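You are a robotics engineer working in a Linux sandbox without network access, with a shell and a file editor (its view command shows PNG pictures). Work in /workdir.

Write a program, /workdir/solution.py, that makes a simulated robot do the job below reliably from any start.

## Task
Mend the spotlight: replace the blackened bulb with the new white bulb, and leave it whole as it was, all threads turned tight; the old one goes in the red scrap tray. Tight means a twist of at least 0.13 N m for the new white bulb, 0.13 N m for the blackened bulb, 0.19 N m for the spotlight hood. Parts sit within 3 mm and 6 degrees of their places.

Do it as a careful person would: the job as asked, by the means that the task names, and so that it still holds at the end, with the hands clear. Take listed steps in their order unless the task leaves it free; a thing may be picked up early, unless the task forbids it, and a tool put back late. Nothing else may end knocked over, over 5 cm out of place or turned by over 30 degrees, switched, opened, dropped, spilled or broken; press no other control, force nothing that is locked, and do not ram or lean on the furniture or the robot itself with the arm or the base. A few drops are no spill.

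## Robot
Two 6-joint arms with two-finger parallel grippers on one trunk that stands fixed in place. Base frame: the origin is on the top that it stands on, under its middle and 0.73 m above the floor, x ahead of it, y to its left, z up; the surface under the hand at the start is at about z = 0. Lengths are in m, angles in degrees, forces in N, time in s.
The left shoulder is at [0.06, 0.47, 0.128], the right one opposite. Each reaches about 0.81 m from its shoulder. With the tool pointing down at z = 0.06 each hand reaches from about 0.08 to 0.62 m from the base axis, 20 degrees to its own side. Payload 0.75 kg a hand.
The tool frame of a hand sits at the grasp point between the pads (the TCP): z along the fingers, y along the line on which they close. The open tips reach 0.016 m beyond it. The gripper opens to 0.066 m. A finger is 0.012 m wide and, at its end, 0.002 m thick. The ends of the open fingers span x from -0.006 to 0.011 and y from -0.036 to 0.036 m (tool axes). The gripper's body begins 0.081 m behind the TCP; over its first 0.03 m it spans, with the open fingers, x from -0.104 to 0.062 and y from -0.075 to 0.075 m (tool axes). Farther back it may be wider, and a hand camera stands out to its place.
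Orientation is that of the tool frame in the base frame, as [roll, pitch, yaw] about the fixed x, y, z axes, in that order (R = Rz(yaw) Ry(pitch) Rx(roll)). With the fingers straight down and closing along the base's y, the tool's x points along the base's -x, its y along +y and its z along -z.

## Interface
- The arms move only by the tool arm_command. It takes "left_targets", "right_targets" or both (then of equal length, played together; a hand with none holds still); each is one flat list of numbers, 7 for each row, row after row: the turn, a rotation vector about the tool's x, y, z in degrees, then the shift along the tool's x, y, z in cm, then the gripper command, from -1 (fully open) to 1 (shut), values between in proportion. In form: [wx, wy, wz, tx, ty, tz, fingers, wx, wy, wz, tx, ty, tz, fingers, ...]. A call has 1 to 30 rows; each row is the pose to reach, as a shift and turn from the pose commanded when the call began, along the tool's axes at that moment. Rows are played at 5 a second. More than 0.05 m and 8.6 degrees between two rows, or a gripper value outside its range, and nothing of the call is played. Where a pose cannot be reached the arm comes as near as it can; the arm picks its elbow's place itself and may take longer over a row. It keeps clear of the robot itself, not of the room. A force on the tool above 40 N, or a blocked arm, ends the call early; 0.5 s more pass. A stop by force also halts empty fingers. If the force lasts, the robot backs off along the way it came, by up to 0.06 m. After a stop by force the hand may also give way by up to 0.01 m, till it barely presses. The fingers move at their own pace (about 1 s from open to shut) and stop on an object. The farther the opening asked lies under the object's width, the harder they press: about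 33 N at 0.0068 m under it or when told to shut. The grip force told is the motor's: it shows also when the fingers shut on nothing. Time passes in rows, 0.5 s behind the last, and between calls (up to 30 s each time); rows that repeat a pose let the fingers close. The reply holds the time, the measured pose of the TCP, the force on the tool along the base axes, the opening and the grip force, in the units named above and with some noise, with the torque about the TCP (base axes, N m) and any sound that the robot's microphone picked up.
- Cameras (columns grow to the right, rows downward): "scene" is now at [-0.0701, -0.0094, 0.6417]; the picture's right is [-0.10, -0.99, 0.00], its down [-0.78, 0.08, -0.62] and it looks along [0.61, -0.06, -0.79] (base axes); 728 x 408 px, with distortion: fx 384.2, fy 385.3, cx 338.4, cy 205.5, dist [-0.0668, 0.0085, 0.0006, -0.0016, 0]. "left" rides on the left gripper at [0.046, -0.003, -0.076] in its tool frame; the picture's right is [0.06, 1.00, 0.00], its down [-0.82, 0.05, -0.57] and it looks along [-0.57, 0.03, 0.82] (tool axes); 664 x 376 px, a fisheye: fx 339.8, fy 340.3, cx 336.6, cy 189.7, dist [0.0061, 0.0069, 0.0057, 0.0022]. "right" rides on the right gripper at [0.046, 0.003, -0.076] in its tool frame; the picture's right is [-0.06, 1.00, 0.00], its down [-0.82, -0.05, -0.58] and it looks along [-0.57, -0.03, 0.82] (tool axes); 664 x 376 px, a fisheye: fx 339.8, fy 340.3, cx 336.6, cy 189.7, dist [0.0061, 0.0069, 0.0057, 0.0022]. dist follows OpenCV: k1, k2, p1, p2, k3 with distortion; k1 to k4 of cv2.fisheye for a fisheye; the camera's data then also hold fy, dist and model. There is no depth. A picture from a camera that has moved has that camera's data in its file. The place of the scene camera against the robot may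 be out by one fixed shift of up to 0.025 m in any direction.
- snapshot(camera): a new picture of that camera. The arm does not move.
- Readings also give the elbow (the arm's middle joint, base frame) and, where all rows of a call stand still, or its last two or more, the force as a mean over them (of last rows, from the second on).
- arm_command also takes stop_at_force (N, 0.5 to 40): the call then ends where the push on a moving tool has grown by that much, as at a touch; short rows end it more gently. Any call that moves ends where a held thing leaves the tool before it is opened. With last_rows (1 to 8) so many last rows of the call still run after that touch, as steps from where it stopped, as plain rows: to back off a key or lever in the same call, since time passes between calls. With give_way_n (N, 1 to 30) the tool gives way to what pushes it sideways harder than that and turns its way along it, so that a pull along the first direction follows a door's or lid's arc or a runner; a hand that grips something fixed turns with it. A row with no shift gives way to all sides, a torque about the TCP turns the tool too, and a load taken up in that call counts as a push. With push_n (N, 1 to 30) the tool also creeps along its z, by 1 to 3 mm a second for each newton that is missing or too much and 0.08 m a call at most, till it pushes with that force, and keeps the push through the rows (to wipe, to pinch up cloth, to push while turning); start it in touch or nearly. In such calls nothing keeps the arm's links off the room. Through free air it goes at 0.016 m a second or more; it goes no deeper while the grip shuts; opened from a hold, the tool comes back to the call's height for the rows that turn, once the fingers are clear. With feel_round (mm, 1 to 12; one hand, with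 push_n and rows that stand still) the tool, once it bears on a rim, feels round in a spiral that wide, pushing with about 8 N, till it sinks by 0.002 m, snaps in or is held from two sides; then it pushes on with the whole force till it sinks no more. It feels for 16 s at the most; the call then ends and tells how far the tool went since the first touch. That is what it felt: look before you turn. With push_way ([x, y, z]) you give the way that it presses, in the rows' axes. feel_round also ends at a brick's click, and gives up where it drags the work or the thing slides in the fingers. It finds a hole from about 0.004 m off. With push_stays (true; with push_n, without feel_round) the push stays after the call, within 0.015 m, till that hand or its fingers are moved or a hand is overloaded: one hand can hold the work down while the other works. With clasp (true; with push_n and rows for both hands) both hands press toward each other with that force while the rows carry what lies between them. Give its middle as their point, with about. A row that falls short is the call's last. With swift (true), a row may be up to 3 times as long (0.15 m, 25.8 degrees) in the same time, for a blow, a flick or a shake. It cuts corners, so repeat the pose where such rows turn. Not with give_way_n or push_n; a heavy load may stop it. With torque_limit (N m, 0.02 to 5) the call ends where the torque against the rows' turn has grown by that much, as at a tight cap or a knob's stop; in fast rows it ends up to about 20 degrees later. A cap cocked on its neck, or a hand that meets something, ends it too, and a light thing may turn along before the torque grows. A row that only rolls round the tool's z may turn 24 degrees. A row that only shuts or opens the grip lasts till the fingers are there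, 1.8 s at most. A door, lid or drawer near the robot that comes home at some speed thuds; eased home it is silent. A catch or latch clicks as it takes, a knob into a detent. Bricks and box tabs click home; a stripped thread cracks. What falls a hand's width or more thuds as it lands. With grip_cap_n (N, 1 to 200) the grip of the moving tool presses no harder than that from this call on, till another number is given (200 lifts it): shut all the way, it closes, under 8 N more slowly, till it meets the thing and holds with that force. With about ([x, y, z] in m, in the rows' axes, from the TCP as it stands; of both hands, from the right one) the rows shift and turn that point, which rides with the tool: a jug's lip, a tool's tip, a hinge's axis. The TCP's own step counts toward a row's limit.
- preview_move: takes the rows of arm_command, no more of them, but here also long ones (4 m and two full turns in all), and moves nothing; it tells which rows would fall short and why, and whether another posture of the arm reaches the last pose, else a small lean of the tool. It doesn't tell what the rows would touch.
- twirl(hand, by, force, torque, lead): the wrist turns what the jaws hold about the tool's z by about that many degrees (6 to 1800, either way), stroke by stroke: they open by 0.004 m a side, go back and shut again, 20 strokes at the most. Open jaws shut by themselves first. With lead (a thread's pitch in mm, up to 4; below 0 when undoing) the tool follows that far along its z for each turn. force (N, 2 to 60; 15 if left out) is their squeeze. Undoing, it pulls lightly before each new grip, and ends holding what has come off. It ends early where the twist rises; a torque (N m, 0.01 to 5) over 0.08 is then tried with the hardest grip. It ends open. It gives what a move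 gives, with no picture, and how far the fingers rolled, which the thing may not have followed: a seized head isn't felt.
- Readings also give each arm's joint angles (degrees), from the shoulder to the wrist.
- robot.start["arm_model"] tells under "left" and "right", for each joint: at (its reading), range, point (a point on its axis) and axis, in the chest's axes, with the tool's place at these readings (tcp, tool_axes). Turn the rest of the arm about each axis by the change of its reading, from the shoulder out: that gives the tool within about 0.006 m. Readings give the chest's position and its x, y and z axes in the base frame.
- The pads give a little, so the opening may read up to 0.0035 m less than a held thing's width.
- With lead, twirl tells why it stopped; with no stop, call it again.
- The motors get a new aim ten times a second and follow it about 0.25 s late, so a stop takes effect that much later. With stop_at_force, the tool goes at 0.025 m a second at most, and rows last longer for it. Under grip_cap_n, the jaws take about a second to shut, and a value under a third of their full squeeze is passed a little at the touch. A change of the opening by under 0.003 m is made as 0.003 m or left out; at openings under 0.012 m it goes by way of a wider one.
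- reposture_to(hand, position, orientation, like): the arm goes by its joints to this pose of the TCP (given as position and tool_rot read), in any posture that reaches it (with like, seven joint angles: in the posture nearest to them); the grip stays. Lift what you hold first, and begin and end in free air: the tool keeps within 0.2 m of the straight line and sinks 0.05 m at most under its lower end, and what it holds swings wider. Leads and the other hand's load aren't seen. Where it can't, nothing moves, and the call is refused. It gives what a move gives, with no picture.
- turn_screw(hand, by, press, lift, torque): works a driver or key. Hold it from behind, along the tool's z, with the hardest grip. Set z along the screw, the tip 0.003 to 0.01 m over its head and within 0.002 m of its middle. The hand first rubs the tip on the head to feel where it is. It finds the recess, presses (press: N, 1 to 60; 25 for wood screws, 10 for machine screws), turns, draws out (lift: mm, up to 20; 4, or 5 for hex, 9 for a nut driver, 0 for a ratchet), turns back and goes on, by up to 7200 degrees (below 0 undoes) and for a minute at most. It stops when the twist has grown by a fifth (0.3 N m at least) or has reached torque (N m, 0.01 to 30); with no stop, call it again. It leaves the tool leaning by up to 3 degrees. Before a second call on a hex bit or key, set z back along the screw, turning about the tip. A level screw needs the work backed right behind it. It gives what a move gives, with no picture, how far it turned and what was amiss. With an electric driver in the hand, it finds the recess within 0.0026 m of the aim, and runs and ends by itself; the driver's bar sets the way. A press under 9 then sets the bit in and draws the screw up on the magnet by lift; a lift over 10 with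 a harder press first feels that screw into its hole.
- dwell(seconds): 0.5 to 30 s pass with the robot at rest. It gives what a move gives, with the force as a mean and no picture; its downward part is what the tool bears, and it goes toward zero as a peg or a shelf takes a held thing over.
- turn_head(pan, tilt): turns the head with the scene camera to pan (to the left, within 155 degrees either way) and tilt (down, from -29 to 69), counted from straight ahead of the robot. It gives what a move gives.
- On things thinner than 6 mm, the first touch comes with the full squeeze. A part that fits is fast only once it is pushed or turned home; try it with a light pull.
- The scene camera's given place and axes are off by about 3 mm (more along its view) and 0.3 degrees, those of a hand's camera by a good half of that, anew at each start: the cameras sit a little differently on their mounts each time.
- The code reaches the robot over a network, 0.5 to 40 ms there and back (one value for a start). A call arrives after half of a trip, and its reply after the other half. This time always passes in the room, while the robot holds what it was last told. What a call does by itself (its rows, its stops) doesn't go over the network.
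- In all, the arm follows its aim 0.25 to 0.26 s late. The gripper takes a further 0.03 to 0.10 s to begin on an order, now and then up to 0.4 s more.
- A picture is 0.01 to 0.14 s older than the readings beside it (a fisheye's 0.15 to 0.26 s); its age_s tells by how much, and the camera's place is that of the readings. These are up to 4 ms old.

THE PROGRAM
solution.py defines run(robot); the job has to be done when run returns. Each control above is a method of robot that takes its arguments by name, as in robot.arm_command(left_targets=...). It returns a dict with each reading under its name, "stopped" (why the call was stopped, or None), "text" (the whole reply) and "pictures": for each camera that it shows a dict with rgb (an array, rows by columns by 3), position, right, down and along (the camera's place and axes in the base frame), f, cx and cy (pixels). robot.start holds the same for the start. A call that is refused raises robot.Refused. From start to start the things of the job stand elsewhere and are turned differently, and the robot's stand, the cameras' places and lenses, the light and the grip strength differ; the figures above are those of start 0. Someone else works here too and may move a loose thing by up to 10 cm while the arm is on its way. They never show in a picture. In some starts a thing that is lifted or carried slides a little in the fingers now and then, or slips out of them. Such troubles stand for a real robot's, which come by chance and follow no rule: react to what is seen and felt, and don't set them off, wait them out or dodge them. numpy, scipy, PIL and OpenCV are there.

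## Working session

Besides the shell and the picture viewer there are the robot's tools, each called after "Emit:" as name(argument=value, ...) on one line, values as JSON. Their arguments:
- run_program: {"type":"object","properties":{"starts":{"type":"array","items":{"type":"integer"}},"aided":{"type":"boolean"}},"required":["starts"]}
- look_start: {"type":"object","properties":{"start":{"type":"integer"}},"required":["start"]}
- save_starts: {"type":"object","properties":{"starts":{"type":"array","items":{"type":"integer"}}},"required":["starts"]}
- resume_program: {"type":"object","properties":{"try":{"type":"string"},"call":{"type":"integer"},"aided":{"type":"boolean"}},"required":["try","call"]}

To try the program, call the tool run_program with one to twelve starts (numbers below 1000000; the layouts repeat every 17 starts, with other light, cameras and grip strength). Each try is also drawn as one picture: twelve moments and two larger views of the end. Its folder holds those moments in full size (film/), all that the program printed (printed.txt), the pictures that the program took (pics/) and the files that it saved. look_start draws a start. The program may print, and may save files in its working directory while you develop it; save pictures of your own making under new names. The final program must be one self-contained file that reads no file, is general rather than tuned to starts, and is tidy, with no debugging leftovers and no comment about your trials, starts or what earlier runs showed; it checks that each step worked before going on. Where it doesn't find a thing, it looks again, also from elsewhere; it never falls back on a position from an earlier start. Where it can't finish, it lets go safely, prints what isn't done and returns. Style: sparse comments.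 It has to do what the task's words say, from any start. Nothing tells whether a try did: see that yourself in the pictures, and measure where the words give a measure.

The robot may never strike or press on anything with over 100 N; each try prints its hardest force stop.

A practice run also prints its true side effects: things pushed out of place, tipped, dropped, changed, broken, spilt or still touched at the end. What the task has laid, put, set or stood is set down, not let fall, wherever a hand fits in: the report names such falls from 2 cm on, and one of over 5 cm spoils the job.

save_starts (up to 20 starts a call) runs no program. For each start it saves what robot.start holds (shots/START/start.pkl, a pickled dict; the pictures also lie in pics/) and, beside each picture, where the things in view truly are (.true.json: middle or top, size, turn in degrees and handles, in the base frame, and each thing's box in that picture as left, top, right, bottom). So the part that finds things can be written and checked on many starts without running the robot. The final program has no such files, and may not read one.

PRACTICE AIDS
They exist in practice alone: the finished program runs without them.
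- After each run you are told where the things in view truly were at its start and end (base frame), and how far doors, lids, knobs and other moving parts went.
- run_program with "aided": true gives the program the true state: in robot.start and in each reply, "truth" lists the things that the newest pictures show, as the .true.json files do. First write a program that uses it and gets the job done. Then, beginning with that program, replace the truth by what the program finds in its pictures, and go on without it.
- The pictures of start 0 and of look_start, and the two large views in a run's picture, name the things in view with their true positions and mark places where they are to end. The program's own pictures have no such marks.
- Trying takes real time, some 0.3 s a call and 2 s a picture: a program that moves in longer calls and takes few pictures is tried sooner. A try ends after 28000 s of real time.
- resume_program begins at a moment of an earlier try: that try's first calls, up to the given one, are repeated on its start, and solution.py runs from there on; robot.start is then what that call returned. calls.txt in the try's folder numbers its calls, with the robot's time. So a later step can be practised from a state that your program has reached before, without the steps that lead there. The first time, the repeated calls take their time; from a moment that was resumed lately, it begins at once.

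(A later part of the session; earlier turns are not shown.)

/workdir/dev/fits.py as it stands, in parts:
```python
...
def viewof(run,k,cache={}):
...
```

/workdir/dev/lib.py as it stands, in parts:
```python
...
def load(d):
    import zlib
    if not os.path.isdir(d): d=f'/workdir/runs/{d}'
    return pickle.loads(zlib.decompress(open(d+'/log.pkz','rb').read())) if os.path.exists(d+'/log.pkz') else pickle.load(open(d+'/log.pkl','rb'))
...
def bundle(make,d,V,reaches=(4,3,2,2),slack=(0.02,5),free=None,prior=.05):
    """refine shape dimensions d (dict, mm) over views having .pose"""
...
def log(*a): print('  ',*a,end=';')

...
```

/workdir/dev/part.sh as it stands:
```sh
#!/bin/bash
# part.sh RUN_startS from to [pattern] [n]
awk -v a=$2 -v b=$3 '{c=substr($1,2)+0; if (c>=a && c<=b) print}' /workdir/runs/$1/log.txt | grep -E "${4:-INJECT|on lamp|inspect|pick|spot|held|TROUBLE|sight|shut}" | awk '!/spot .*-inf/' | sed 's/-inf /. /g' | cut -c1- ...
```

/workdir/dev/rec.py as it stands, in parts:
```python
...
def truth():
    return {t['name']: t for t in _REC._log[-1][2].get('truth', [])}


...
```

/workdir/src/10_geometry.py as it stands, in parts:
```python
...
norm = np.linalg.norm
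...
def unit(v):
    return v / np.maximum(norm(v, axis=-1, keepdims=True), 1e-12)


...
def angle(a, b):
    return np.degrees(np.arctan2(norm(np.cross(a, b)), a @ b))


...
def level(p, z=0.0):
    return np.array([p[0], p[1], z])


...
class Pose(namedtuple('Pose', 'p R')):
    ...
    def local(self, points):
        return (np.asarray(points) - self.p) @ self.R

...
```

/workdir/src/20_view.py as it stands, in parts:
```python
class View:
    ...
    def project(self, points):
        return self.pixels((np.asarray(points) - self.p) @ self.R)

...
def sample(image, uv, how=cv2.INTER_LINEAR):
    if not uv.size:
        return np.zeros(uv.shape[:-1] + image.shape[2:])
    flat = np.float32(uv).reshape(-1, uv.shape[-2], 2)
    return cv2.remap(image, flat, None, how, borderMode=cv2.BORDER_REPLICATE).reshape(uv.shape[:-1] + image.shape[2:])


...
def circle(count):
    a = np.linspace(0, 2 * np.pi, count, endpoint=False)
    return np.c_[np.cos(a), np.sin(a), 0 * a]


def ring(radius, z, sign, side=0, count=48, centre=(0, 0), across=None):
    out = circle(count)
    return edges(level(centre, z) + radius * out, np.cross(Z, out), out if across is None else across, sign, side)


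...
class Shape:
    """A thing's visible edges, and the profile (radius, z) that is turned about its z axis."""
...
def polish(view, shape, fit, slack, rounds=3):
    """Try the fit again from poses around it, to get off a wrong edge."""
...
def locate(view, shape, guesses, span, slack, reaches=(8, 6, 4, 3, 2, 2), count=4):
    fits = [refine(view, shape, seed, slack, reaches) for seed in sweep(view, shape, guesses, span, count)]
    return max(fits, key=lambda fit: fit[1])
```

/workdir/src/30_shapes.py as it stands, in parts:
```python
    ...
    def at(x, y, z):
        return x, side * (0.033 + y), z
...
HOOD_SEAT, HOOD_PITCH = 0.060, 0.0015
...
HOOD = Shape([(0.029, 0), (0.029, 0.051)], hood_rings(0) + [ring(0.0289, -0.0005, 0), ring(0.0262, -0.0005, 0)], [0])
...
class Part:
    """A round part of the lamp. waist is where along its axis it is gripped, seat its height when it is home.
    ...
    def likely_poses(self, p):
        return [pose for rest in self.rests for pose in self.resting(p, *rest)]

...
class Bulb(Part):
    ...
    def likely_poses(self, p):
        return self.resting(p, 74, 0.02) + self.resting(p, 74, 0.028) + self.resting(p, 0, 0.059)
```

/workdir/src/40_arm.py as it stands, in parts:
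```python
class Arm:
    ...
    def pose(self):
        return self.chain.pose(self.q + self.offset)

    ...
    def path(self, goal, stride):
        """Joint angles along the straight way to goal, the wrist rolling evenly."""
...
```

Emit:
run_program(starts=[69,70,71,72,73,74,75,76,77,78], aided=true)

```text
start 69: the program ran to its end; ended at 1753 s after 1205 calls; force stops 0; side effects: none; picture: runs/036_start69/film.png
truly, at the start (base frame, m): swivel spotlight middle [0.165, -0.058, 0.034], turned -90.0 degrees; frosted lens middle [0.12, -0.058, 0.099], turned -90.0 degrees; new white bulb middle [0.215, -0.256, 0.018], turned -43.0 degrees; spotlight hood middle [0.12, -0.058, 0.086], turned -90.0 degrees; dud tray top [0.287, 0.208, 0.004], turned -95.0 degrees; leaflet middle [0.56, 0.023, 0.133], turned -106.0 degrees; red scrap tray middle [0.287, 0.208, 0.015], turned -95.0 degrees; bulb board middle [0.271, -0.258, 0.015], turned -74.0 degrees
truly, at the end (base frame, m): swivel spotlight middle [0.165, -0.058, 0.034], turned -90.0 degrees; reflector collar middle [0.121, -0.057, 0.082], turned -90.0 degrees; frosted lens middle [0.121, -0.057, 0.099], turned -90.0 degrees; spotlight hood middle [0.347, -0.051, 0.029], turned 30.0 degrees; blackened bulb middle [0.292, 0.231, 0.019], turned -121.0 degrees; dud tray top [0.287, 0.208, 0.004], turned -95.0 degrees; yellow napkin middle [0.287, 0.592, 0.023], its own corners [[0.274, 0.602, 0.007], [0.323, 0.527, 0.005], [0.292, 0.556, 0.046], [0.3, 0.644, 0.005]], 15% lying open; white linen tub middle [0.3, 0.595, 0.015], turned -90.0 degrees; bulb board middle [0.271, -0.258, 0.015], turned -74.0 degrees; red scrap tray middle [0.287, 0.208, 0.015], turned -95.0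 degrees
Trying to screw the new bulb in: the spotlight is not where it was
Trying to screw the new bulb in: the spotlight is not where it was
Trying to screw the hood on: drop
Trying to screw the hood on: the hood cannot be taken
Trying to screw the hood on: there is no room to put the hood down
Trying to screw the hood on: the hood cannot be taken
Trying to screw the hood on: there is no room to put the hood down
Trying to screw the hood on: the hood cannot be taken
Not done: screw the hood on, clear the hands

start 70: the program ran to its end; ended at 803 s after 607 calls; force stops 0; side effects: none; picture: runs/036_start70/film.png
truly, at the start (base frame, m): swivel spotlight middle [0.2, -0.02, 0.034], turned -86.0 degrees; frosted lens middle [0.155, -0.023, 0.099], turned -86.0 degrees; new white bulb middle [0.295, -0.182, 0.018], turned -96.0 degrees; spotlight hood middle [0.155, -0.023, 0.086], turned -86.0 degrees; dud tray top [0.234, 0.191, 0.004], turned -59.0 degrees; leaflet middle [0.512, 0.008, 0.133], turned -90.0 degrees; red scrap tray middle [0.234, 0.191, 0.015], turned -59.0 degrees; bulb board middle [0.278, -0.238, 0.015], turned -115.0 degrees
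truly, at the end (base frame, m): swivel spotlight middle [0.199, -0.021, 0.034], turned -85.0 degrees; reflector collar middle [0.061, -0.233, 0.014], turned 13.0 degrees; frosted lens middle [0.154, -0.025, 0.094], turned -89.0 degrees; spotlight hood middle [0.154, -0.025, 0.086], turned 19.0 degrees; blackened bulb middle [0.248, 0.219, 0.019], turned -124.0 degrees; dud tray top [0.234, 0.191, 0.004], turned -59.0 degrees; yellow napkin middle [0.287, 0.592, 0.023], its own corners [[0.274, 0.602, 0.007], [0.323, 0.527, 0.005], [0.292, 0.556, 0.046], [0.3, 0.644, 0.005]], 15% lying open; white linen tub middle [0.3, 0.595, 0.015], turned -90.0 degrees; bulb board middle [0.278, -0.238, 0.015], turned -115.0 degrees; red scrap tray middle [0.234, 0.191, 0.015], turned -59.0 degrees
Trying to take off the hood: drop

start 71: the program ran to its end; ended at 701 s after 558 calls; force stops 0; side effects: none; picture: runs/036_start71/film.png
truly, at the start (base frame, m): swivel spotlight middle [0.349, -0.057, 0.034], turned -103.0 degrees; frosted lens middle [0.305, -0.047, 0.099], turned -103.0 degrees; new white bulb middle [0.283, -0.248, 0.023], turned -151.0 degrees; spotlight hood middle [0.305, -0.047, 0.086], turned -103.0 degrees; dud tray top [0.201, 0.15, 0.004], turned -59.0 degrees; bulb board middle [0.257, -0.228, 0.015], turned -79.0 degrees; red scrap tray middle [0.201, 0.15, 0.015], turned -59.0 degrees; leaflet middle [0.602, -0.034, 0.133], turned -90.0 degrees
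truly, at the end (base frame, m): swivel spotlight middle [0.347, -0.06, 0.034], turned -101.0 degrees; frosted lens middle [0.303, -0.052, 0.099], turned -107.0 degrees; new white bulb middle [0.302, -0.051, 0.058], turned -70.0 degrees; spotlight hood middle [0.302, -0.051, 0.086], turned -157.0 degrees; blackened bulb middle [0.192, 0.16, 0.019], turned -1.0 degrees; dud tray top [0.201, 0.151, 0.004], turned -59.0 degrees; yellow napkin middle [0.287, 0.592, 0.023], its own corners [[0.274, 0.602, 0.007], [0.323, 0.527, 0.005], [0.292, 0.556, 0.046], [0.3, 0.644, 0.005]], 15% lying open; white linen tub middle [0.3, 0.595, 0.015], turned -90.0 degrees; bulb board middle [0.257, -0.229, 0.015], turned -79.0 degrees; red scrap tray middle [0.201, 0.151, 0.015], turned -59.0 degrees
Trying to take off the hood: drop

start 72: the program ran to its end; ended at 409 s after 283 calls; force stops 0; side effects: none; picture: runs/036_start72/film.png
truly, at the start (base frame, m): swivel spotlight middle [0.16, 0.169, 0.034], turned -112.0 degrees; frosted lens middle [0.118, 0.186, 0.099], turned -112.0 degrees; new white bulb middle [0.289, -0.043, 0.023], turned 82.0 degrees; spotlight hood middle [0.118, 0.186, 0.086], turned -112.0 degrees; dud tray top [0.272, 0.414, 0.004], turned -72.0 degrees; red scrap tray middle [0.272, 0.414, 0.015], turned -72.0 degrees; leaflet middle [0.523, 0.055, 0.133], turned -96.0 degrees
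truly, at the end (base frame, m): swivel spotlight middle [0.16, 0.17, 0.034], turned -112.0 degrees; frosted lens middle [0.127, 0.184, 0.105], turned -116.0 degrees; new white bulb middle [0.289, -0.043, 0.023], turned 82.0 degrees; spotlight hood middle [0.124, 0.185, 0.095], turned 38.0 degrees; dud tray top [0.272, 0.414, 0.004], turned -72.0 degrees; red scrap tray middle [0.272, 0.414, 0.015], turned -72.0 degrees; yellow napkin middle [0.287, 0.792, 0.023], its own corners [[0.274, 0.802, 0.007], [0.323, 0.727, 0.005], [0.292, 0.756, 0.046], [0.3, 0.844, 0.005]], 15% lying open; white linen tub middle [0.3, 0.795, 0.015], turned -90.0 degrees
Trying to take off the hood: drop
Trying to take off the hood: the hood is not in sight
Trying to take off the lens: the spotlight is not as it was
Trying to take off the lens: the spotlight is not as it was
Trying to take off the lens: the spotlight is not as it was
Trying to take off the lens: the spotlight is not as it was
Trying to take off the lens: the spotlight is not as it was
Trying to take off the lens: the spotlight is not as it was
Not done: take off the lens, put the blackened bulb in the tray, screw the new bulb in, put the lens back, screw the hood on, clear the hands

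start 73: the program ran to its end; ended at 857 s after 638 calls; force stops 0; side effects: none; picture: runs/036_start73/film.png
truly, at the start (base frame, m): swivel spotlight middle [0.311, -0.023, 0.034], turned -96.0 degrees; frosted lens middle [0.266, -0.019, 0.099], turned -96.0 degrees; new white bulb middle [0.301, -0.199, 0.015], turned -110.0 degrees; spotlight hood middle [0.266, -0.019, 0.086], turned -96.0 degrees; dud tray top [0.288, 0.179, 0.004], turned -70.0 degrees; red scrap tray middle [0.288, 0.179, 0.015], turned -70.0 degrees; bulb board middle [0.208, -0.236, 0.015], turned -69.0 degrees; leaflet middle [0.573, -0.023, 0.133], turned -99.0 degrees
truly, at the end (base frame, m): swivel spotlight middle [0.309, -0.023, 0.034], turned -96.0 degrees; frosted lens middle [0.265, -0.018, 0.099], turned -97.0 degrees; spotlight hood middle [0.265, -0.018, 0.086], turned -90.0 degrees; blackened bulb middle [0.284, 0.185, 0.019], turned -83.0 degrees; dud tray top [0.288, 0.179, 0.004], turned -70.0 degrees; yellow napkin middle [0.287, 0.592, 0.023], its own corners [[0.274, 0.602, 0.007], [0.323, 0.527, 0.005], [0.292, 0.556, 0.046], [0.3, 0.644, 0.005]], 15% lying open; white linen tub middle [0.3, 0.595, 0.015], turned -90.0 degrees; bulb board middle [0.208, -0.236, 0.015], turned -69.0 degrees; red scrap tray middle [0.288, 0.179, 0.015], turned -70.0 degrees
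Trying to screw the hood on: drop
Trying to screw the hood on: the hood has slipped out of the fingers

start 74: the program ran to its end; ended at 718 s after 474 calls; force stops 0; side effects: none; picture: runs/036_start74/film.png
truly, at the start (base frame, m): swivel spotlight middle [0.302, -0.016, 0.034], turned -95.0 degrees; frosted lens middle [0.257, -0.012, 0.099], turned -95.0 degrees; new white bulb middle [0.173, -0.197, 0.018], turned 19.0 degrees; spotlight hood middle [0.257, -0.012, 0.086], turned -95.0 degrees; dud tray top [0.25, 0.246, 0.004], turned -110.0 degrees; red scrap tray middle [0.25, 0.246, 0.015], turned -110.0 degrees; bulb board middle [0.225, -0.187, 0.015], turned -99.0 degrees; leaflet middle [0.529, 0.015, 0.133], turned -89.0 degrees
truly, at the end (base frame, m): swivel spotlight middle [0.301, -0.015, 0.034], turned -96.0 degrees; reflector collar middle [0.256, -0.011, 0.082], turned -61.0 degrees; frosted lens middle [0.256, -0.011, 0.099], turned -61.0 degrees; spotlight hood middle [0.134, 0.228, 0.029], turned 176.0 degrees; blackened bulb middle [0.258, 0.286, 0.019], turned -112.0 degrees; dud tray top [0.25, 0.247, 0.004], turned -110.0 degrees; yellow napkin middle [0.237, 0.642, 0.023], its own corners [[0.224, 0.652, 0.007], [0.273, 0.577, 0.005], [0.242, 0.606, 0.046], [0.25, 0.694, 0.005]], 15% lying open; white linen tub middle [0.25, 0.645, 0.015], turned -90.0 degrees; red scrap tray middle [0.25, 0.247, 0.015], turned -110.0 degrees; bulb board middle [0.225, -0.187, 0.015], turned -99.0 degrees
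Trying to take off the hood: drop
Trying to take off the lens: there is no room to put the lens down
Trying to screw the hood on: the hood cannot be taken
Trying to screw the hood on: the hood cannot be taken
Trying to screw the hood on: the hood cannot be taken
Trying to screw the hood on: the hood cannot be taken
Trying to screw the hood on: the hood cannot be taken
Trying to screw the hood on: the hood cannot be taken
Not done: screw the hood on, clear the hands

start 75: the program ran to its end; ended at 575 s after 344 calls; force stops 3, the hardest at 69 N; side effects: none; picture: runs/036_start75/film.png
truly, at the start (base frame, m): swivel spotlight middle [0.157, 0.077, 0.034], turned -89.0 degrees; frosted lens middle [0.112, 0.076, 0.099], turned -89.0 degrees; new white bulb middle [0.285, -0.097, 0.023], turned 48.0 degrees; spotlight hood middle [0.112, 0.076, 0.086], turned -89.0 degrees; dud tray top [0.277, 0.296, 0.004], turned -81.0 degrees; red scrap tray middle [0.277, 0.296, 0.015], turned -81.0 degrees; bulb board middle [0.278, -0.136, 0.015], turned -108.0 degrees
truly, at the end (base frame, m): swivel spotlight middle [0.156, 0.077, 0.034], turned -89.0 degrees; frosted lens middle [0.11, 0.088, 0.104], turned -88.0 degrees; new white bulb middle [0.285, -0.097, 0.023], turned 48.0 degrees; spotlight hood middle [0.11, 0.085, 0.1], turned 50.0 degrees; dud tray top [0.277, 0.296, 0.004], turned -81.0 degrees; red scrap tray middle [0.277, 0.296, 0.015], turned -81.0 degrees; yellow napkin middle [0.287, 0.692, 0.023], its own corners [[0.274, 0.702, 0.007], [0.323, 0.627, 0.005], [0.292, 0.656, 0.046], [0.3, 0.744, 0.005]], 15% lying open; white linen tub middle [0.3, 0.695, 0.015], turned -90.0 degrees; bulb board middle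 [0.278, -0.136, 0.015], turned -108.0 degrees
Trying to take off the hood: drop
Trying to take off the hood: the left arm was stopped: stopped in row 5 (left hand): the force on the tool passed its limit at 48 N (the readings are from after the stop); the commanded pose is now the measured one
Trying to take off the hood: the left arm was stopped: stopped in row 5 (left hand): the force on the tool passed its limit at 69 N (the readings are from after the stop); the commanded pose is now the measured one
Trying to take off the hood: the left arm was stopped: stopped in row 5 (left hand): the force on the tool passed its limit at 48 N (the readings are from after the stop); the commanded pose is now the measured one
Trying to take off the lens: the spotlight is not as it was
Trying to take off the lens: the spotlight is not as it was
Trying to take off the lens: the spotlight is not as it was
Trying to take off the lens: the spotlight is not as it was
Trying to take off the lens: the spotlight is not as it was
Trying to take off the lens: the spotlight is not as it was
Not done: take off the lens, put the blackened bulb in the tray, screw the new bulb in, put the lens back, screw the hood on, clear the hands

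start 76: the program ran to its end; ended at 719 s after 575 calls; force stops 0; side effects: none; picture: runs/036_start76/film.png
truly, at the start (base frame, m): swivel spotlight middle [0.27, -0.098, 0.034], turned -107.0 degrees; frosted lens middle [0.227, -0.085, 0.099], turned -107.0 degrees; new white bulb middle [0.243, -0.289, 0.023], turned 81.0 degrees; spotlight hood middle [0.227, -0.085, 0.086], turned -107.0 degrees; dud tray top [0.246, 0.11, 0.004], turned -82.0 degrees; red scrap tray middle [0.246, 0.11, 0.015], turned -82.0 degrees; bulb board middle [0.277, -0.283, 0.015], turned -79.0 degrees; leaflet middle [0.539, -0.099, 0.133], turned -81.0 degrees
truly, at the end (base frame, m): swivel spotlight middle [0.269, -0.099, 0.034], turned -106.0 degrees; frosted lens middle [0.225, -0.087, 0.099], turned -103.0 degrees; new white bulb middle [0.225, -0.087, 0.058], turned 11.0 degrees; spotlight hood middle [0.225, -0.087, 0.086], turned -157.0 degrees; blackened bulb middle [0.24, 0.115, 0.019], turned 6.0 degrees; dud tray top [0.246, 0.11, 0.004], turned -82.0 degrees; yellow napkin middle [0.287, 0.542, 0.023], its own corners [[0.274, 0.552, 0.007], [0.323, 0.477, 0.005], [0.292, 0.506, 0.046], [0.3, 0.594, 0.005]], 15% lying open; white linen tub middle [0.3, 0.545, 0.015], turned -90.0 degrees; bulb board middle [0.277, -0.283, 0.015], turned -79.0 degrees; red scrap tray middle [0.246, 0.11, 0.015], turned -82.0 degrees
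Trying to take off the hood: drop

start 77: the program ran to its end; ended at 1173 s after 834 calls; force stops 0; side effects: none; picture: runs/036_start77/film.png
truly, at the start (base frame, m): swivel spotlight middle [0.262, 0.09, 0.034], turned -89.0 degrees; frosted lens middle [0.217, 0.089, 0.099], turned -89.0 degrees; new white bulb middle [0.082, -0.048, 0.015], turned 164.0 degrees; spotlight hood middle [0.217, 0.089, 0.086], turned -89.0 degrees; dud tray top [0.162, 0.277, 0.004], turned -113.0 degrees; red scrap tray middle [0.162, 0.277, 0.015], turned -113.0 degrees; leaflet middle [0.496, 0.076, 0.133], turned -91.0 degrees
truly, at the end (base frame, m): swivel spotlight middle [0.261, 0.09, 0.034], turned -89.0 degrees; reflector collar middle [0.217, 0.09, 0.082], turned -89.0 degrees; frosted lens middle [0.217, 0.09, 0.099], turned -89.0 degrees; spotlight hood middle [0.378, 0.179, 0.029], turned -175.0 degrees; blackened bulb middle [0.161, 0.287, 0.019], turned -168.0 degrees; dud tray top [0.162, 0.277, 0.004], turned -113.0 degrees; red scrap tray middle [0.162, 0.277, 0.015], turned -113.0 degrees; yellow napkin middle [0.187, 0.692, 0.023], its own corners [[0.174, 0.702, 0.007], [0.223, 0.627, 0.005], [0.192, 0.656, 0.046], [0.2, 0.744, 0.005]], 15% lying open; white linen tub middle [0.2, 0.695, 0.015], turned -90.0 degrees
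Trying to screw the hood on: drop
Trying to screw the hood on: the hood is not in sight
Trying to screw the hood on: the hood is not in sight
Trying to screw the hood on: the hood cannot be taken
Trying to screw the hood on: the hood is not in sight
Trying to screw the hood on: the hood is not where it was
Not done: screw the hood on, clear the hands

start 78: the program ran to its end; ended at 992 s after 668 calls; force stops 0; side effects: spot hood on the floor; picture: runs/036_start78/film.png
truly, at the start (base frame, m): swivel spotlight middle [0.321, -0.035, 0.034], turned -93.0 degrees; frosted lens middle [0.276, -0.032, 0.099], turned -93.0 degrees; new white bulb middle [0.215, -0.262, 0.018], turned 46.0 degrees; spotlight hood middle [0.276, -0.032, 0.086], turned -93.0 degrees; dud tray top [0.291, 0.182, 0.004], turned -121.0 degrees; bulb board middle [0.254, -0.228, 0.015], turned -60.0 degrees; red scrap tray middle [0.291, 0.182, 0.015], turned -121.0 degrees; leaflet middle [0.565, 0.008, 0.133], turned -96.0 degrees
truly, at the end (base frame, m): swivel spotlight middle [0.32, -0.036, 0.034], turned -93.0 degrees; reflector collar middle [0.275, -0.035, 0.082], turned -85.0 degrees; frosted lens middle [0.275, -0.035, 0.099], turned -89.0 degrees; blackened bulb middle [0.286, 0.192, 0.019], turned -45.0 degrees; dud tray top [0.291, 0.183, 0.004], turned -121.0 degrees; yellow napkin middle [0.287, 0.592, 0.023], its own corners [[0.274, 0.602, 0.007], [0.323, 0.527, 0.005], [0.292, 0.556, 0.046], [0.3, 0.644, 0.005]], 15% lying open; white linen tub middle [0.3, 0.595, 0.015], turned -90.0 degrees; bulb board middle [0.255, -0.228, 0.015], turned -60.0 degrees; red scrap tray middle [0.291, 0.183, 0.015], turned -121.0 degrees
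Trying to screw the hood on: drop
Trying to screw the hood on: the fingers missed the hood
Trying to screw the hood on: the fingers missed the hood
Trying to screw the hood on: the hood is not where it was
Trying to screw the hood on: the fingers missed the hood
Trying to screw the hood on: the fingers missed the hood
Not done: screw the hood on, clear the hands
```

```bash
cd /workdir; P="INJECT|on lamp|inspect|pick|spot|held|TROUBLE|sight|shut|touch|base|lamp\+"; echo 70; dev/part.sh 036_start70 0 999 "$P" 400 | grep -E "INJECT|on lamp|lens|base|inspect hood|pick hood|touch" | head -34; echo 69; grep -E "pick new|lamp [0-9]" runs/036_start69/log.txt | head -8 | cut -c1-100
```

```text
70
c74 p11 t113 INJECT drop True [ 0.153 -0.025  0.185] 12.13
c90 p13 t144 on lamp hood 0.4806 0.8309 0.2826
c94 p14 t149 inspect hood 0.705 [ 0.113 -0.111  0.026] 70.15 165.2
c99 p15 t155 lamp+ lens 0.8213 -0.75 [152.9 -22.5  90.3] 4.297 0.4269
c102 p16 t158 lamp+ lens 0.773 0 [152.9 -22.9  90.2] 4.526 0.5889
c107 p16 t162 shut lens 0.0476 [-0.1  2.   0.1] [-0.214 -0.622 -0.609]
c113 p17 t173 held lens 0.7562 [-0.229 -0.126 -0.14 ] 0.5465 0.7562 0.7533
c121 p17 t180 touch [-0.   0.4 -1. ]
c128 p18 t191 inspect lens 0.8153 [ 0.059 -0.235  0.03 ] 37.3 0.2246
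c209 p25 t312 touch [ 0.3 -0.1 -3.7]
c313 p37 t448 pick lens right 0 [1.989]
c320 p38 t462 sight lens 0.7478 [  60.1 -234.1   -1.6] [0.654 0.812 0.01 ] 0.003535
c323 p39 t466 sight lens 0.7223 [  60.  -235.    -0.7] [-0.102 -0.854  0.872] 0.02316
c328 p39 t470 shut lens 0.0476 [0.5 1.1 7. ] [-0.3 -0.4 -2.4]
c334 p40 t481 held lens 0.7274 [-0.7 -0.4 23.2] 0.5035 0.2159 0.7274
c338 p41 t486 held lens 0.7298 [ 0.337 -0.079 -0.144] 0.5257 0.7298 0.7361
c366 p41 t507 base [ 0.3  1.  62.6]
c373 p42 t513 lamp+ lens 0.6776 -1.5 [151.4 -26.8  89. ] 5.559 0.5065
c373 p42 t513 pick hood right 0 [-inf]
c373 p42 t513 pick hood right -142 [. . . . . . . . . . . . . . . . . . . . . . . . . . . . . . . -4.551 -4.231 . . . . . . . -4.235 -4.175 
c410 p45 t559 touch [-0.6  0.4 -1.2]
c417 p46 t570 inspect hood 0.7696 [ 0.149 -0.218  0.019] 17.51 179.3
c417 p46 t570 pick hood right 0 [-inf]
c417 p46 t570 pick hood right -128 [. . . . . . . . . -5.782 . . . . . . . . . -3.896 -4.491 . . . . . . . . . . -4.207 -4.021 . . . . . . .
c446 p49 t611 touch [ 1.4 -0.4 -0.3]
c453 p50 t623 inspect hood 0.6154 [ 0.147 -0.224  0.027] 137.5 89.59
c453 p50 t623 pick hood right 0 [-inf]
c453 p50 t623 pick hood right 52 [. . . . . . . . . . . . . -2.411 . . . . . . . . . . -1.671 -0.4717 -0.5249 -0.8275 -1.294 -3.12 -3.809 -4
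c481 p53 t662 touch [ 2.4 -1.1 -0.7]
c488 p54 t674 inspect hood 0.7787 [ 0.151 -0.22   0.032] -45.09 0.1182
c488 p54 t674 pick hood right 0 [1.992]
c541 p58 t723 base [ 0.3 -0.4 64.7]
69
c223 p25 t322 pick new bulb right 54 [-inf -inf -inf -inf -inf -inf -inf -inf 1.63 1.676]
c253 p28 t362 lamp 0.8236 [109.4 -44.8  67.2] [107.1 -46.    0. ] 0.2691
c260 p29 t374 lamp 0.2169 [102.8 -51.5  57.7] [107.1 -46.    0. ] 0.08866
c273 p31 t403 lamp 0.8215 [109.3 -44.9  67. ] [107.1 -46.    0. ] 0.2256
c280 p32 t414 lamp 0.2443 [104.8 -49.6  57.4] [107.1 -46.    0. ] 0.02118
c323 p35 t468 pick new bulb right 36 [-inf -inf -inf -inf -inf 1.614 2.988 2.652 2.316 1.981]
c341 p38 t495 lamp 0.8411 [109.2 -44.8  67.1] [107.1 -46.    0. ] 0.2597
c348 p39 t506 lamp 0.6865 [108.8 -48.1  62.7] [107.1 -46.    0. ] 0.7315
```

```bash
cd /workdir/dev; python - <<'E'
from lib import *
for run,a,b in (('036_start70',327,334),):
    L=load(run)
    for i in range(a,b):
        n,kw,r=L[i]
        if 'right_position' in r: print(i,n,r['t'],len(kw.get('right_targets',[]))//7,r['right_position'],r['right_gripper_width'],r['right_grip_force'],[k for k in r if not k.startswith(('left','right','chest','head'))])
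E
python fits.py 036_start70:39 40 41 42 036_start72:13 036_start75:13 cols=3 scale=0.8
```

```text
327 arm_command 468.9 1 [0.0605, -0.2337, 0.028] 0.0614 0.0 ['stopped', 'text', 't', 'truth', 'pictures']
328 arm_command 470.1 1 [0.0607, -0.2343, 0.0265] 0.0476 21.5 ['stopped', 'text', 't', 'truth', 'pictures']
329 arm_command 472.2 8 [0.06, -0.2357, 0.0729] 0.0474 20.0 ['stopped', 'text', 't', 'truth', 'pictures']
330 arm_command 473.7 5 [0.0605, -0.238, 0.1714] 0.0474 19.9 ['stopped', 'text', 't', 'truth', 'pictures']
331 arm_command 478.5 20 [0.1794, -0.1255, 0.165] 0.0474 19.5 ['stopped', 'text', 't', 'truth', 'pictures']
332 arm_command 480.2 5 [0.2096, -0.0985, 0.1662] 0.0474 19.8 ['stopped', 'text', 't', 'truth', 'pictures']
333 dwell 481.2 0 [0.211, -0.0988, 0.1661] 0.0474 20.5 ['stopped', 'text', 't', 'truth', 'pictures']
```

View /workdir/pics/a.png

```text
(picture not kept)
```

```bash
cd /workdir; P="INJECT|on lamp|inspect|pick|spot|held|TROUBLE|sight|shut|touch|base|lamp\+"; for s in 72 75; do echo == $s; c=$(grep INJECT runs/036_start$s/log.txt | cut -d' ' -f1 | tr -d c); dev/part.sh 036_start$s $c 999 "$P" 200 | grep -v "inspect hood 0.[0-4]" | head -13 | cut -c1-120; done
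```

```text
== 72
c118 p11 t152 INJECT drop True [0.12  0.184 0.167] 7.437
c121 p11 t156 TROUBLE take off the hood drop set_aside:1329 fetch:1296 take_off:1211 _losing_lift:1537
c132 p13 t175 on lamp hood 0.2804 0.3454 0.3238
c185 p24 t253 inspect hood 0.5253 [0.241 0.2   0.012] 69.89 84.11
c205 p28 t278 TROUBLE take off the hood the hood is not in sight set_aside:1331 find:1054
c216 p30 t298 on lamp hood 0.3918 0.467 0.7783
c221 p31 t302 lamp+ lens 0.4183 1.5 [121.  183.8  89.1] -22.66 0.07091
c221 p31 t302 TROUBLE take off the lens the spotlight is not as it was set_aside:1329 fetch:1296 take_off:1207 grasp:117
c232 p33 t321 lamp+ lens 0.4262 3.75 [120.3 183.7  88.9] -22.59 0.1685
c232 p33 t321 TROUBLE take off the lens the spotlight is not as it was set_aside:1329 fetch:1296 take_off:1207 grasp:117
c243 p35 t340 lamp+ lens 0.4305 3.75 [120.1 183.   89. ] -22.49 0.4149
c243 p35 t340 TROUBLE take off the lens the spotlight is not as it was set_aside:1329 fetch:1296 take_off:1207 grasp:117
c254 p37 t359 lamp+ lens 0.4182 3.75 [121.3 183.8  89.8] -22.73 0.3386
== 75
c80 p11 t124 INJECT drop True [0.12  0.072 0.18 ] 6.792
c83 p11 t128 TROUBLE take off the hood drop set_aside:1329 fetch:1296 take_off:1211 _losing_lift:1537
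c95 p13 t149 on lamp hood 0.3419 0.3547 0.2652
c122 p18 t198 TROUBLE take off the hood the left arm was stopped: stopped in row 5 (left hand): the force on the tool pa
c133 p20 t217 on lamp hood 0.3254 0.375 0.3135
c159 p25 t268 TROUBLE take off the hood the left arm was stopped: stopped in row 5 (left hand): the force on the tool pa
c170 p27 t287 on lamp hood 0.3254 0.393 0.2716
c196 p32 t340 TROUBLE take off the hood the left arm was stopped: stopped in row 5 (left hand): the force on the tool pa
c207 p34 t360 on lamp hood 0.3523 0.3989 0.2789
c246 p42 t426 inspect hood 0.5055 [0.22  0.124 0.021] -89.2 81.23
c251 p43 t431 inspect hood 0.5317 [0.219 0.14  0.029] 90.25 94.49
c271 p47 t452 lamp+ lens 0.3752 1.5 [120.7  72.6  89.3] 1.214 0.2655
c271 p47 t452 TROUBLE take off the lens the spotlight is not as it was set_aside:1329 fetch:1296 take_off:1207 grasp:117
```

```bash
cd /workdir
P="INJECT|inspect|pick|spot|held|TROUBLE|sight|shut|touch"; for s in 69 78; do echo == $s; c=$(grep INJECT runs/036_start$s/log.txt | cut -d' ' -f1 | tr -d c); dev/part.sh 036_start$s $c 999 "$P" 200 | grep -vE "inspect hood 0.[0-4]| 0 \[-inf\]" | head -24 | cut -c1-88; done
```

```text
== 69
c501 p53 t681 INJECT drop False [ 0.33  -0.038  0.156] 7.06
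c504 p53 t685 TROUBLE screw the hood on drop mount:1423 slip_over:1430 fetch:1299 pick_u
c525 p56 t726 inspect hood 0.573 [0.069 0.068 0.027] -73.71 90.23
c530 p57 t730 inspect hood 0.5817 [0.069 0.066 0.024] -73.9 88.19
c530 p57 t730 pick hood left -128 [. . . . . . . . -5.221 -4.708 . . . . . . . . -4.686 
c536 p58 t744 sight hood 0.5798 [ 58.5 104.1  23.6] [-2.   7.6  0.2] 90.88
c547 p59 t753 sight hood 0.7 [ 58.1 104.3  26.3] [-0.4  0.2  2.7] 91.04
c550 p59 t756 shut hood 0.0568 [-0.6 -1.2  0. ] [-0.081 -0.171 -0.246]
c552 p59 t760 spot 90 [ 0.325 -0.05   0.   ] 0.1777
c559 p60 t781 held hood 0.8104 [-0.508  0.287 -0.083] 0.5149 0.8104 0.8123
c567 p60 t788 touch [-0.5 -2.2 -0. ]
c575 p61 t805 inspect hood 0.6244 [ 0.332 -0.043  0.022] -106 89.99
c575 p61 t805 pick hood right -65 [. . . . . . -1.936 -3.642 . -5.315 . . . . . . . -1.9
c580 p62 t812 sight hood 0.7001 [341.8 -11.6  23.9] [1.2 0.4 1.5] 90.11
c584 p63 t816 sight hood 0.6345 [341.  -12.2  22.6] [-0.8 -0.6 -1.4] 90.05
c586 p63 t819 shut hood 0.0561 [2.3 2.4 0.2] [-1.3  0.2 -1.6]
c588 p63 t823 spot 90 [ 0.325 -0.05   0.   ] 2.981
c593 p64 t834 held hood 0.6812 [-1.3 -0.3 -1.5] 0.2853 0.6812 0.6856
c607 p64 t846 touch [  0.5  -0.7 -10.6]
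c615 p65 t859 inspect hood 0.6708 [ 0.325 -0.049  0.021] 119.9 88.44
c615 p65 t859 pick hood left -52 [. . . . . . . . . . . . . . -0.6677 -0.8895 -1.512 . .
c622 p66 t874 sight hood 0.7126 [329.9 -87.4  29.1] [-10.7 -10.8   8.9] 90.03
c627 p67 t880 sight hood 0.5437 [336.7 -84.   30.7] [6.8 3.4 1.7] 90.13
c637 p67 t888 shut hood 0.0568 [-0.1 -0.9  0.2] [ 0.323 -0.879  0.028]
== 78
c427 p47 t572 INJECT drop False [ 0.129 -0.107  0.162] 33.73
c430 p47 t576 TROUBLE screw the hood on drop mount:1423 slip_over:1430 fetch:1299 pick_u
c496 p59 t696 inspect hood 0.5968 [ 0.234 -0.226  0.041] 120.5 89.11
c496 p59 t696 pick hood right 52 [. . . . . . . . . . . . -1.436 . . . . . . . . . . . -
c501 p60 t705 sight hood 0.6247 [ 245.3 -241.8   39.2] [-4.5 11.6 -1.4] 89.6
c505 p61 t709 sight hood 0.4919 [ 244.1 -245.6   36.7] [-1.2 -3.9 -2.5] 89.98
c508 p61 t713 shut hood 0 [-0.6 -0.4  0.3] [-0.9  2.4  3.1]
c509 p61 t714 TROUBLE screw the hood on the fingers missed the hood mount:1423 slip_over
c518 p62 t730 pick hood right 52 [. . -2.829 . . . . . . . . . -2.196 . . . . . . . . . 
c523 p63 t742 sight hood 0.5371 [ 246.6 -235.5   47.5] [ 2.5 10.1 10.8] 94.04
c528 p64 t746 sight hood 0.5798 [ 248.1 -238.3   45.3] [ 1.5 -2.8 -2.2] 90.5
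c534 p64 t752 shut hood 0 [-0.7  1.5 -2. ] [0.1 1.5 2. ]
c535 p64 t753 TROUBLE screw the hood on the fingers missed the hood mount:1423 slip_over
c544 p65 t769 pick hood right 52 [. -1.927 -1.094 -2.705 . . . . . . . . -0.3165 -0.615 
c549 p66 t781 sight hood 0.5685 [ 252.7 -229.6   61.2] [ 4.6  8.7 15.9] 94.8
c554 p67 t785 sight hood 0.2799 [ 255.8 -232.5   55.2] [ 3.1 -2.9 -6. ] 92.32
c554 p67 t785 TROUBLE screw the hood on the hood is not where it was mount:1423 slip_ove
c622 p79 t919 inspect hood 0.5837 [ 0.234 -0.226  0.04 ] 120.8 88.6
c622 p79 t919 pick hood right 45 [. . . . . . . . . . . . -1.649 . . . . . . . . . . . -
c627 p80 t929 sight hood 0.5017 [ 246.  -237.8   49.5] [-3.9 16.   9.8] 89.1
c631 p81 t932 sight hood 0.601 [ 249.2 -237.1   43.8] [ 3.2  0.7 -5.8] 90.4
c633 p81 t935 shut hood 0 [-0.3 -2.7  1. ] [ 0.723  0.535 -0.565]
c634 p81 t936 TROUBLE screw the hood on the fingers missed the hood mount:1423 slip_over
c643 p82 t952 pick hood right 52 [. . -1.177 -1.454 . . . . . . . . -0.3446 -0.6431 -1.9
```

```bash
cd /workdir; grep -E "pick hood|spot" runs/036_start69/log.txt | awk '{c=substr($1,2)+0; if (c>500) print}' | grep -v " 0 \[-inf\]" | cut -c1-62 | head -24; P="inspect|pick|TROUBLE|sight|shut|touch"; for s in 74 77; do echo == $s; c=$(grep INJECT runs/036_start$s/log.txt | cut -d' ' -f1 | tr -d c); dev/part.sh 036_start$s $c 999 "$P" 200 | grep hood | grep -vE "inspect hood 0.[0-3]| 0 \[-inf\]" | head -11 | cut -c1-88; done
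```

```text
c530 p57 t730 pick hood left -128 [-inf -inf -inf -inf -inf -i
c552 p59 t760 spot 0 [ 0.1   -0.215  0.   ] -inf
c552 p59 t760 spot 0 [ 0.325 -0.05   0.   ] -inf
c552 p59 t760 spot 0 [ 0.32 -0.1   0.  ] -inf
c552 p59 t760 spot 0 [ 0.4  -0.26  0.  ] -inf
c552 p59 t760 spot 90 [ 0.1   -0.215  0.   ] -inf
c552 p59 t760 spot 90 [ 0.325 -0.05   0.   ] 0.1777
c575 p61 t805 pick hood right -65 [-inf -inf -inf -inf -inf -i
c588 p63 t823 spot 0 [ 0.325 -0.05   0.   ] -inf
c588 p63 t823 spot 0 [ 0.32 -0.1   0.  ] -inf
c588 p63 t823 spot 0 [ 0.405 -0.26   0.   ] -inf
c588 p63 t823 spot 0 [ 0.455 -0.26   0.   ] -inf
c588 p63 t823 spot 90 [ 0.325 -0.05   0.   ] 2.981
c615 p65 t859 pick hood left -52 [-inf -inf -inf -inf -inf -in
c639 p67 t892 spot 0 [ 0.325 -0.05   0.   ] -inf
c639 p67 t892 spot 0 [ 0.32 -0.1   0.  ] -inf
c639 p67 t892 spot 0 [ 0.405 -0.26   0.   ] -inf
c639 p67 t892 spot 0 [ 0.455 -0.26   0.   ] -inf
c639 p67 t892 spot 90 [ 0.325 -0.05   0.   ] 2.572
c661 p69 t923 pick hood left -52 [-inf -inf -inf -inf -inf -in
c680 p71 t951 spot 0 [ 0.325 -0.05   0.   ] -inf
c680 p71 t951 spot 0 [ 0.32 -0.1   0.  ] -inf
c680 p71 t951 spot 0 [ 0.405 -0.26   0.   ] -inf
c680 p71 t951 spot 0 [ 0.455 -0.26   0.   ] -inf
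== 74
c85 p11 t132 TROUBLE take off the hood drop set_aside:1329 fetch:1296 take_off:1211 _los
c102 p14 t160 inspect hood 0.5908 [0.136 0.251 0.02 ] 86.49 89.56
c381 p43 t555 pick hood left 0 [. . . . . . . . . . . . . . . . . . . . . . . . . . . . 
c381 p43 t555 TROUBLE screw the hood on the hood cannot be taken mount:1423 slip_over:14
c397 p46 t583 inspect hood 0.5974 [0.136 0.251 0.02 ] 86.56 89.57
c397 p46 t583 pick hood left 0 [. . . . . . . . . . . . . . . . . . . . . . . . . . . . 
c397 p46 t583 TROUBLE screw the hood on the hood cannot be taken mount:1423 slip_over:14
c413 p49 t611 inspect hood 0.5906 [0.136 0.251 0.02 ] 86.52 89.8
c413 p49 t611 pick hood left 0 [. . . . . . . . . . . . . . . . . . . . . . . . . . . . 
c413 p49 t611 TROUBLE screw the hood on the hood cannot be taken mount:1423 slip_over:14
c429 p52 t638 inspect hood 0.5865 [0.136 0.251 0.02 ] 86.61 89.29
== 77
c409 p45 t556 TROUBLE screw the hood on drop mount:1423 slip_over:1430 fetch:1299 pick_u
c440 p51 t616 inspect hood 0.4172 [0.327 0.029 0.008] -89.69 89.3
c445 p52 t621 inspect hood 0.4698 [0.323 0.029 0.024] -90.67 85.37
c465 p56 t642 inspect hood 0.4269 [0.199 0.138 0.037] 0.5701 86.75
c485 p60 t664 TROUBLE screw the hood on the hood is not in sight mount:1423 slip_over:14
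c505 p64 t692 inspect hood 0.4347 [0.259 0.135 0.028] -88.42 90.33
c519 p67 t729 inspect hood 0.4429 [0.323 0.029 0.025] -90.33 86.66
c544 p72 t756 inspect hood 0.5613 [0.205 0.061 0.053] 177.8 84.15
c549 p73 t763 inspect hood 0.4558 [0.188 0.043 0.024] -179.2 92.49
c554 p74 t769 inspect hood 0.4477 [0.199 0.14  0.026] 0.8977 85.9
c559 p75 t774 inspect hood 0.4581 [0.197 0.137 0.044] -89.4 84.11
```

```bash
cd /workdir/dev && cat > g1.py <<'E'
from fits import *
import lib,re
V=[]
for d in sorted(glob.glob('/workdir/runs/03[56]_*'))+sorted(glob.glob('/workdir/runs/032_*'))[:8]:
    run=os.path.basename(d)
    if run in('036_start78','036_start77'): continue
    for l in open(d+'/log.txt'):
        m=re.match(r'c\d+ p(\d+) t\d+ (sight|held|inspect) hood ([\d.]+)',l)
        if m and float(m[3])>0.6:
            v=viewof(run,int(m[1])); f=[f for f in v.fits if f[0] is HOOD]
            if f: v.pose=f[0][1]; v.clear=f[0][3]; v.name=f'{run}:{m[1]}'; v.tilt=angle(v.pose.axis,unit(v.p-v.pose.at(Z*.025))); V.append(v)
print(len(V),np.histogram([v.tilt for v in V],np.arange(0,181,30))[0])
def make(d):
    prof=[(d['r'],0),(d['r'],d['z0']-1e-4),(d['rb'],d['z0']),(d['rb'],d['z1']),(d['r'],d['z1']+1e-4),(d['r'],d['h'])]
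    return Shape(prof,[ring(d['r'],d['h'],0,count=96),ring(d['ri'],d['h'],0),ring(d['rj'],d['zj'],0,-1),ring(d['rb']+1e-4,d['z1'],1,count=144,across=Z),ring(d['rb']+1e-4,d['z0'],-1,count=144,across=Z),ring(d['r'],-1e-4,0,count=96),ring(d['rk'],-1e-4,0)],[0,None,0,None,0])
d=dict(r=29,rb=29.2,z0=19.6,z1=40,h=51,ri=20.35,rj=18.3,zj=49.1,rk=26.2)
pickle.dump([(v.name,tuple(v.pose),v.tilt) for v in V],open('/tmp/hv.pkl','wb'))
d=bundle(make,d,V,(3,3,2,2),free=['r','z0','z1','h','ri','rj','zj','rk'])
for lo in range(0,180,30): 
    s=[v.sc for v in V if lo<=v.tilt<lo+30]
    if s: print(lo,np.percentile(s,[0,50]).round(2))
E
time python g1.py
```

```text
171 [93 35  8 25  1  9]
{'r': ((29.19), 0.01), 'z0': ((19.99), 0.02), 'z1': ((40.0), 0.03), 'h': ((51.38), 0.04), 'ri': ((20.56), 0.01), 'rj': ((18.44), 0.01), 'zj': ((49.47), 0.04), 'rk': ((26.6), 0.03)} res 0.25 share [0.65 0.68 0.73]
0 [0.65 0.74]
30 [0.65 0.71]
60 [0.67 0.74]
90 [0.69 0.73]
120 [0.77 0.77]
150 [0.72 0.74]
real	0m59.948s
user	0m51.447s
sys	0m8.454s
```

```bash
cd /workdir/dev; cat > g2.py <<'E'
from fits import *
import lib,re
H2=Shape([(0.029, 0), (0.029, 0.051)],[ring(0.029,0.051,0,count=96),ring(0.0204,0.051,0),ring(0.0183,0.0491,0,-1),ring(0.0291,0.03975,1,count=180,across=Z),ring(0.0291,0.01985,-1,count=180,across=Z),ring(0.029,-1e-4,0,count=96),ring(0.0264,-1e-4,0)],[0])
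hood=Part('hood',HOOD,0.0305,HOOD_SEAT,33); slack=(0.01,10); out=[]
def contrast(v,pose):
    eye=pose.local(v.p); o=circle(48); o=o[o@unit(level(eye))>0.75]
    t=[np.log(sample(v.tone,v.project(pose.at(o*0.029+z*Z)))+10) for z in (0.012,0.03,0.046)]
    return np.median(t[0]-t[1]),np.median(t[2]-t[1])
for run in sys.argv[1:]:
    seen=[]
    for l in open(f'/workdir/runs/{run}/log.txt'):
        m=re.match(r'c\d+ p(\d+) t\d+ inspect hood ([\d.]+)',l)
        if m and float(m[2])>0.42:
            v=viewof(run,int(m[1])); f=v.fits[0]; p=f[1].at(Z*.0255)
            if angle(f[1].axis,Z)<8 or any(norm(p-q)<0.004 for q in seen): continue
            seen.append(p)
            t=v.truth.get('spotlight hood'); true=t is not None and norm(level(np.array(t['middle'])-p))<0.035
            pose,sc=polish(v,H2,locate(v,H2,hood.likely_poses(p),0.025,slack,count=12),slack)
            print('T' if true else 'F',run[-2:]+':'+m[1],f'{f[2]:.2f}>{sc:.2f} tilt {angle(pose.axis,Z):.0f}',np.round(contrast(v,pose),1))
E
python - <<'E'
from fits import *
v=viewof('036_start78',59); print(list(v.truth.items())[:2])
E
```

```text
[('swivel spotlight', {'name': 'swivel spotlight', 'centre': [0.32, -0.036, 0.034], 'size': [0.16, 0.19, 0.068], 'yaw': -93.0, 'tilt': 0, 'foot_top_z': [0.0, 0.068]}), ('reflector collar', {'name': 'reflector collar', 'centre': [0.275, -0.035, 0.082], 'size': [0.049, 0.049, 0.028], 'yaw': -85.0, 'tilt': 0, 'foot_top_z': [0.068, 0.096]})]
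```

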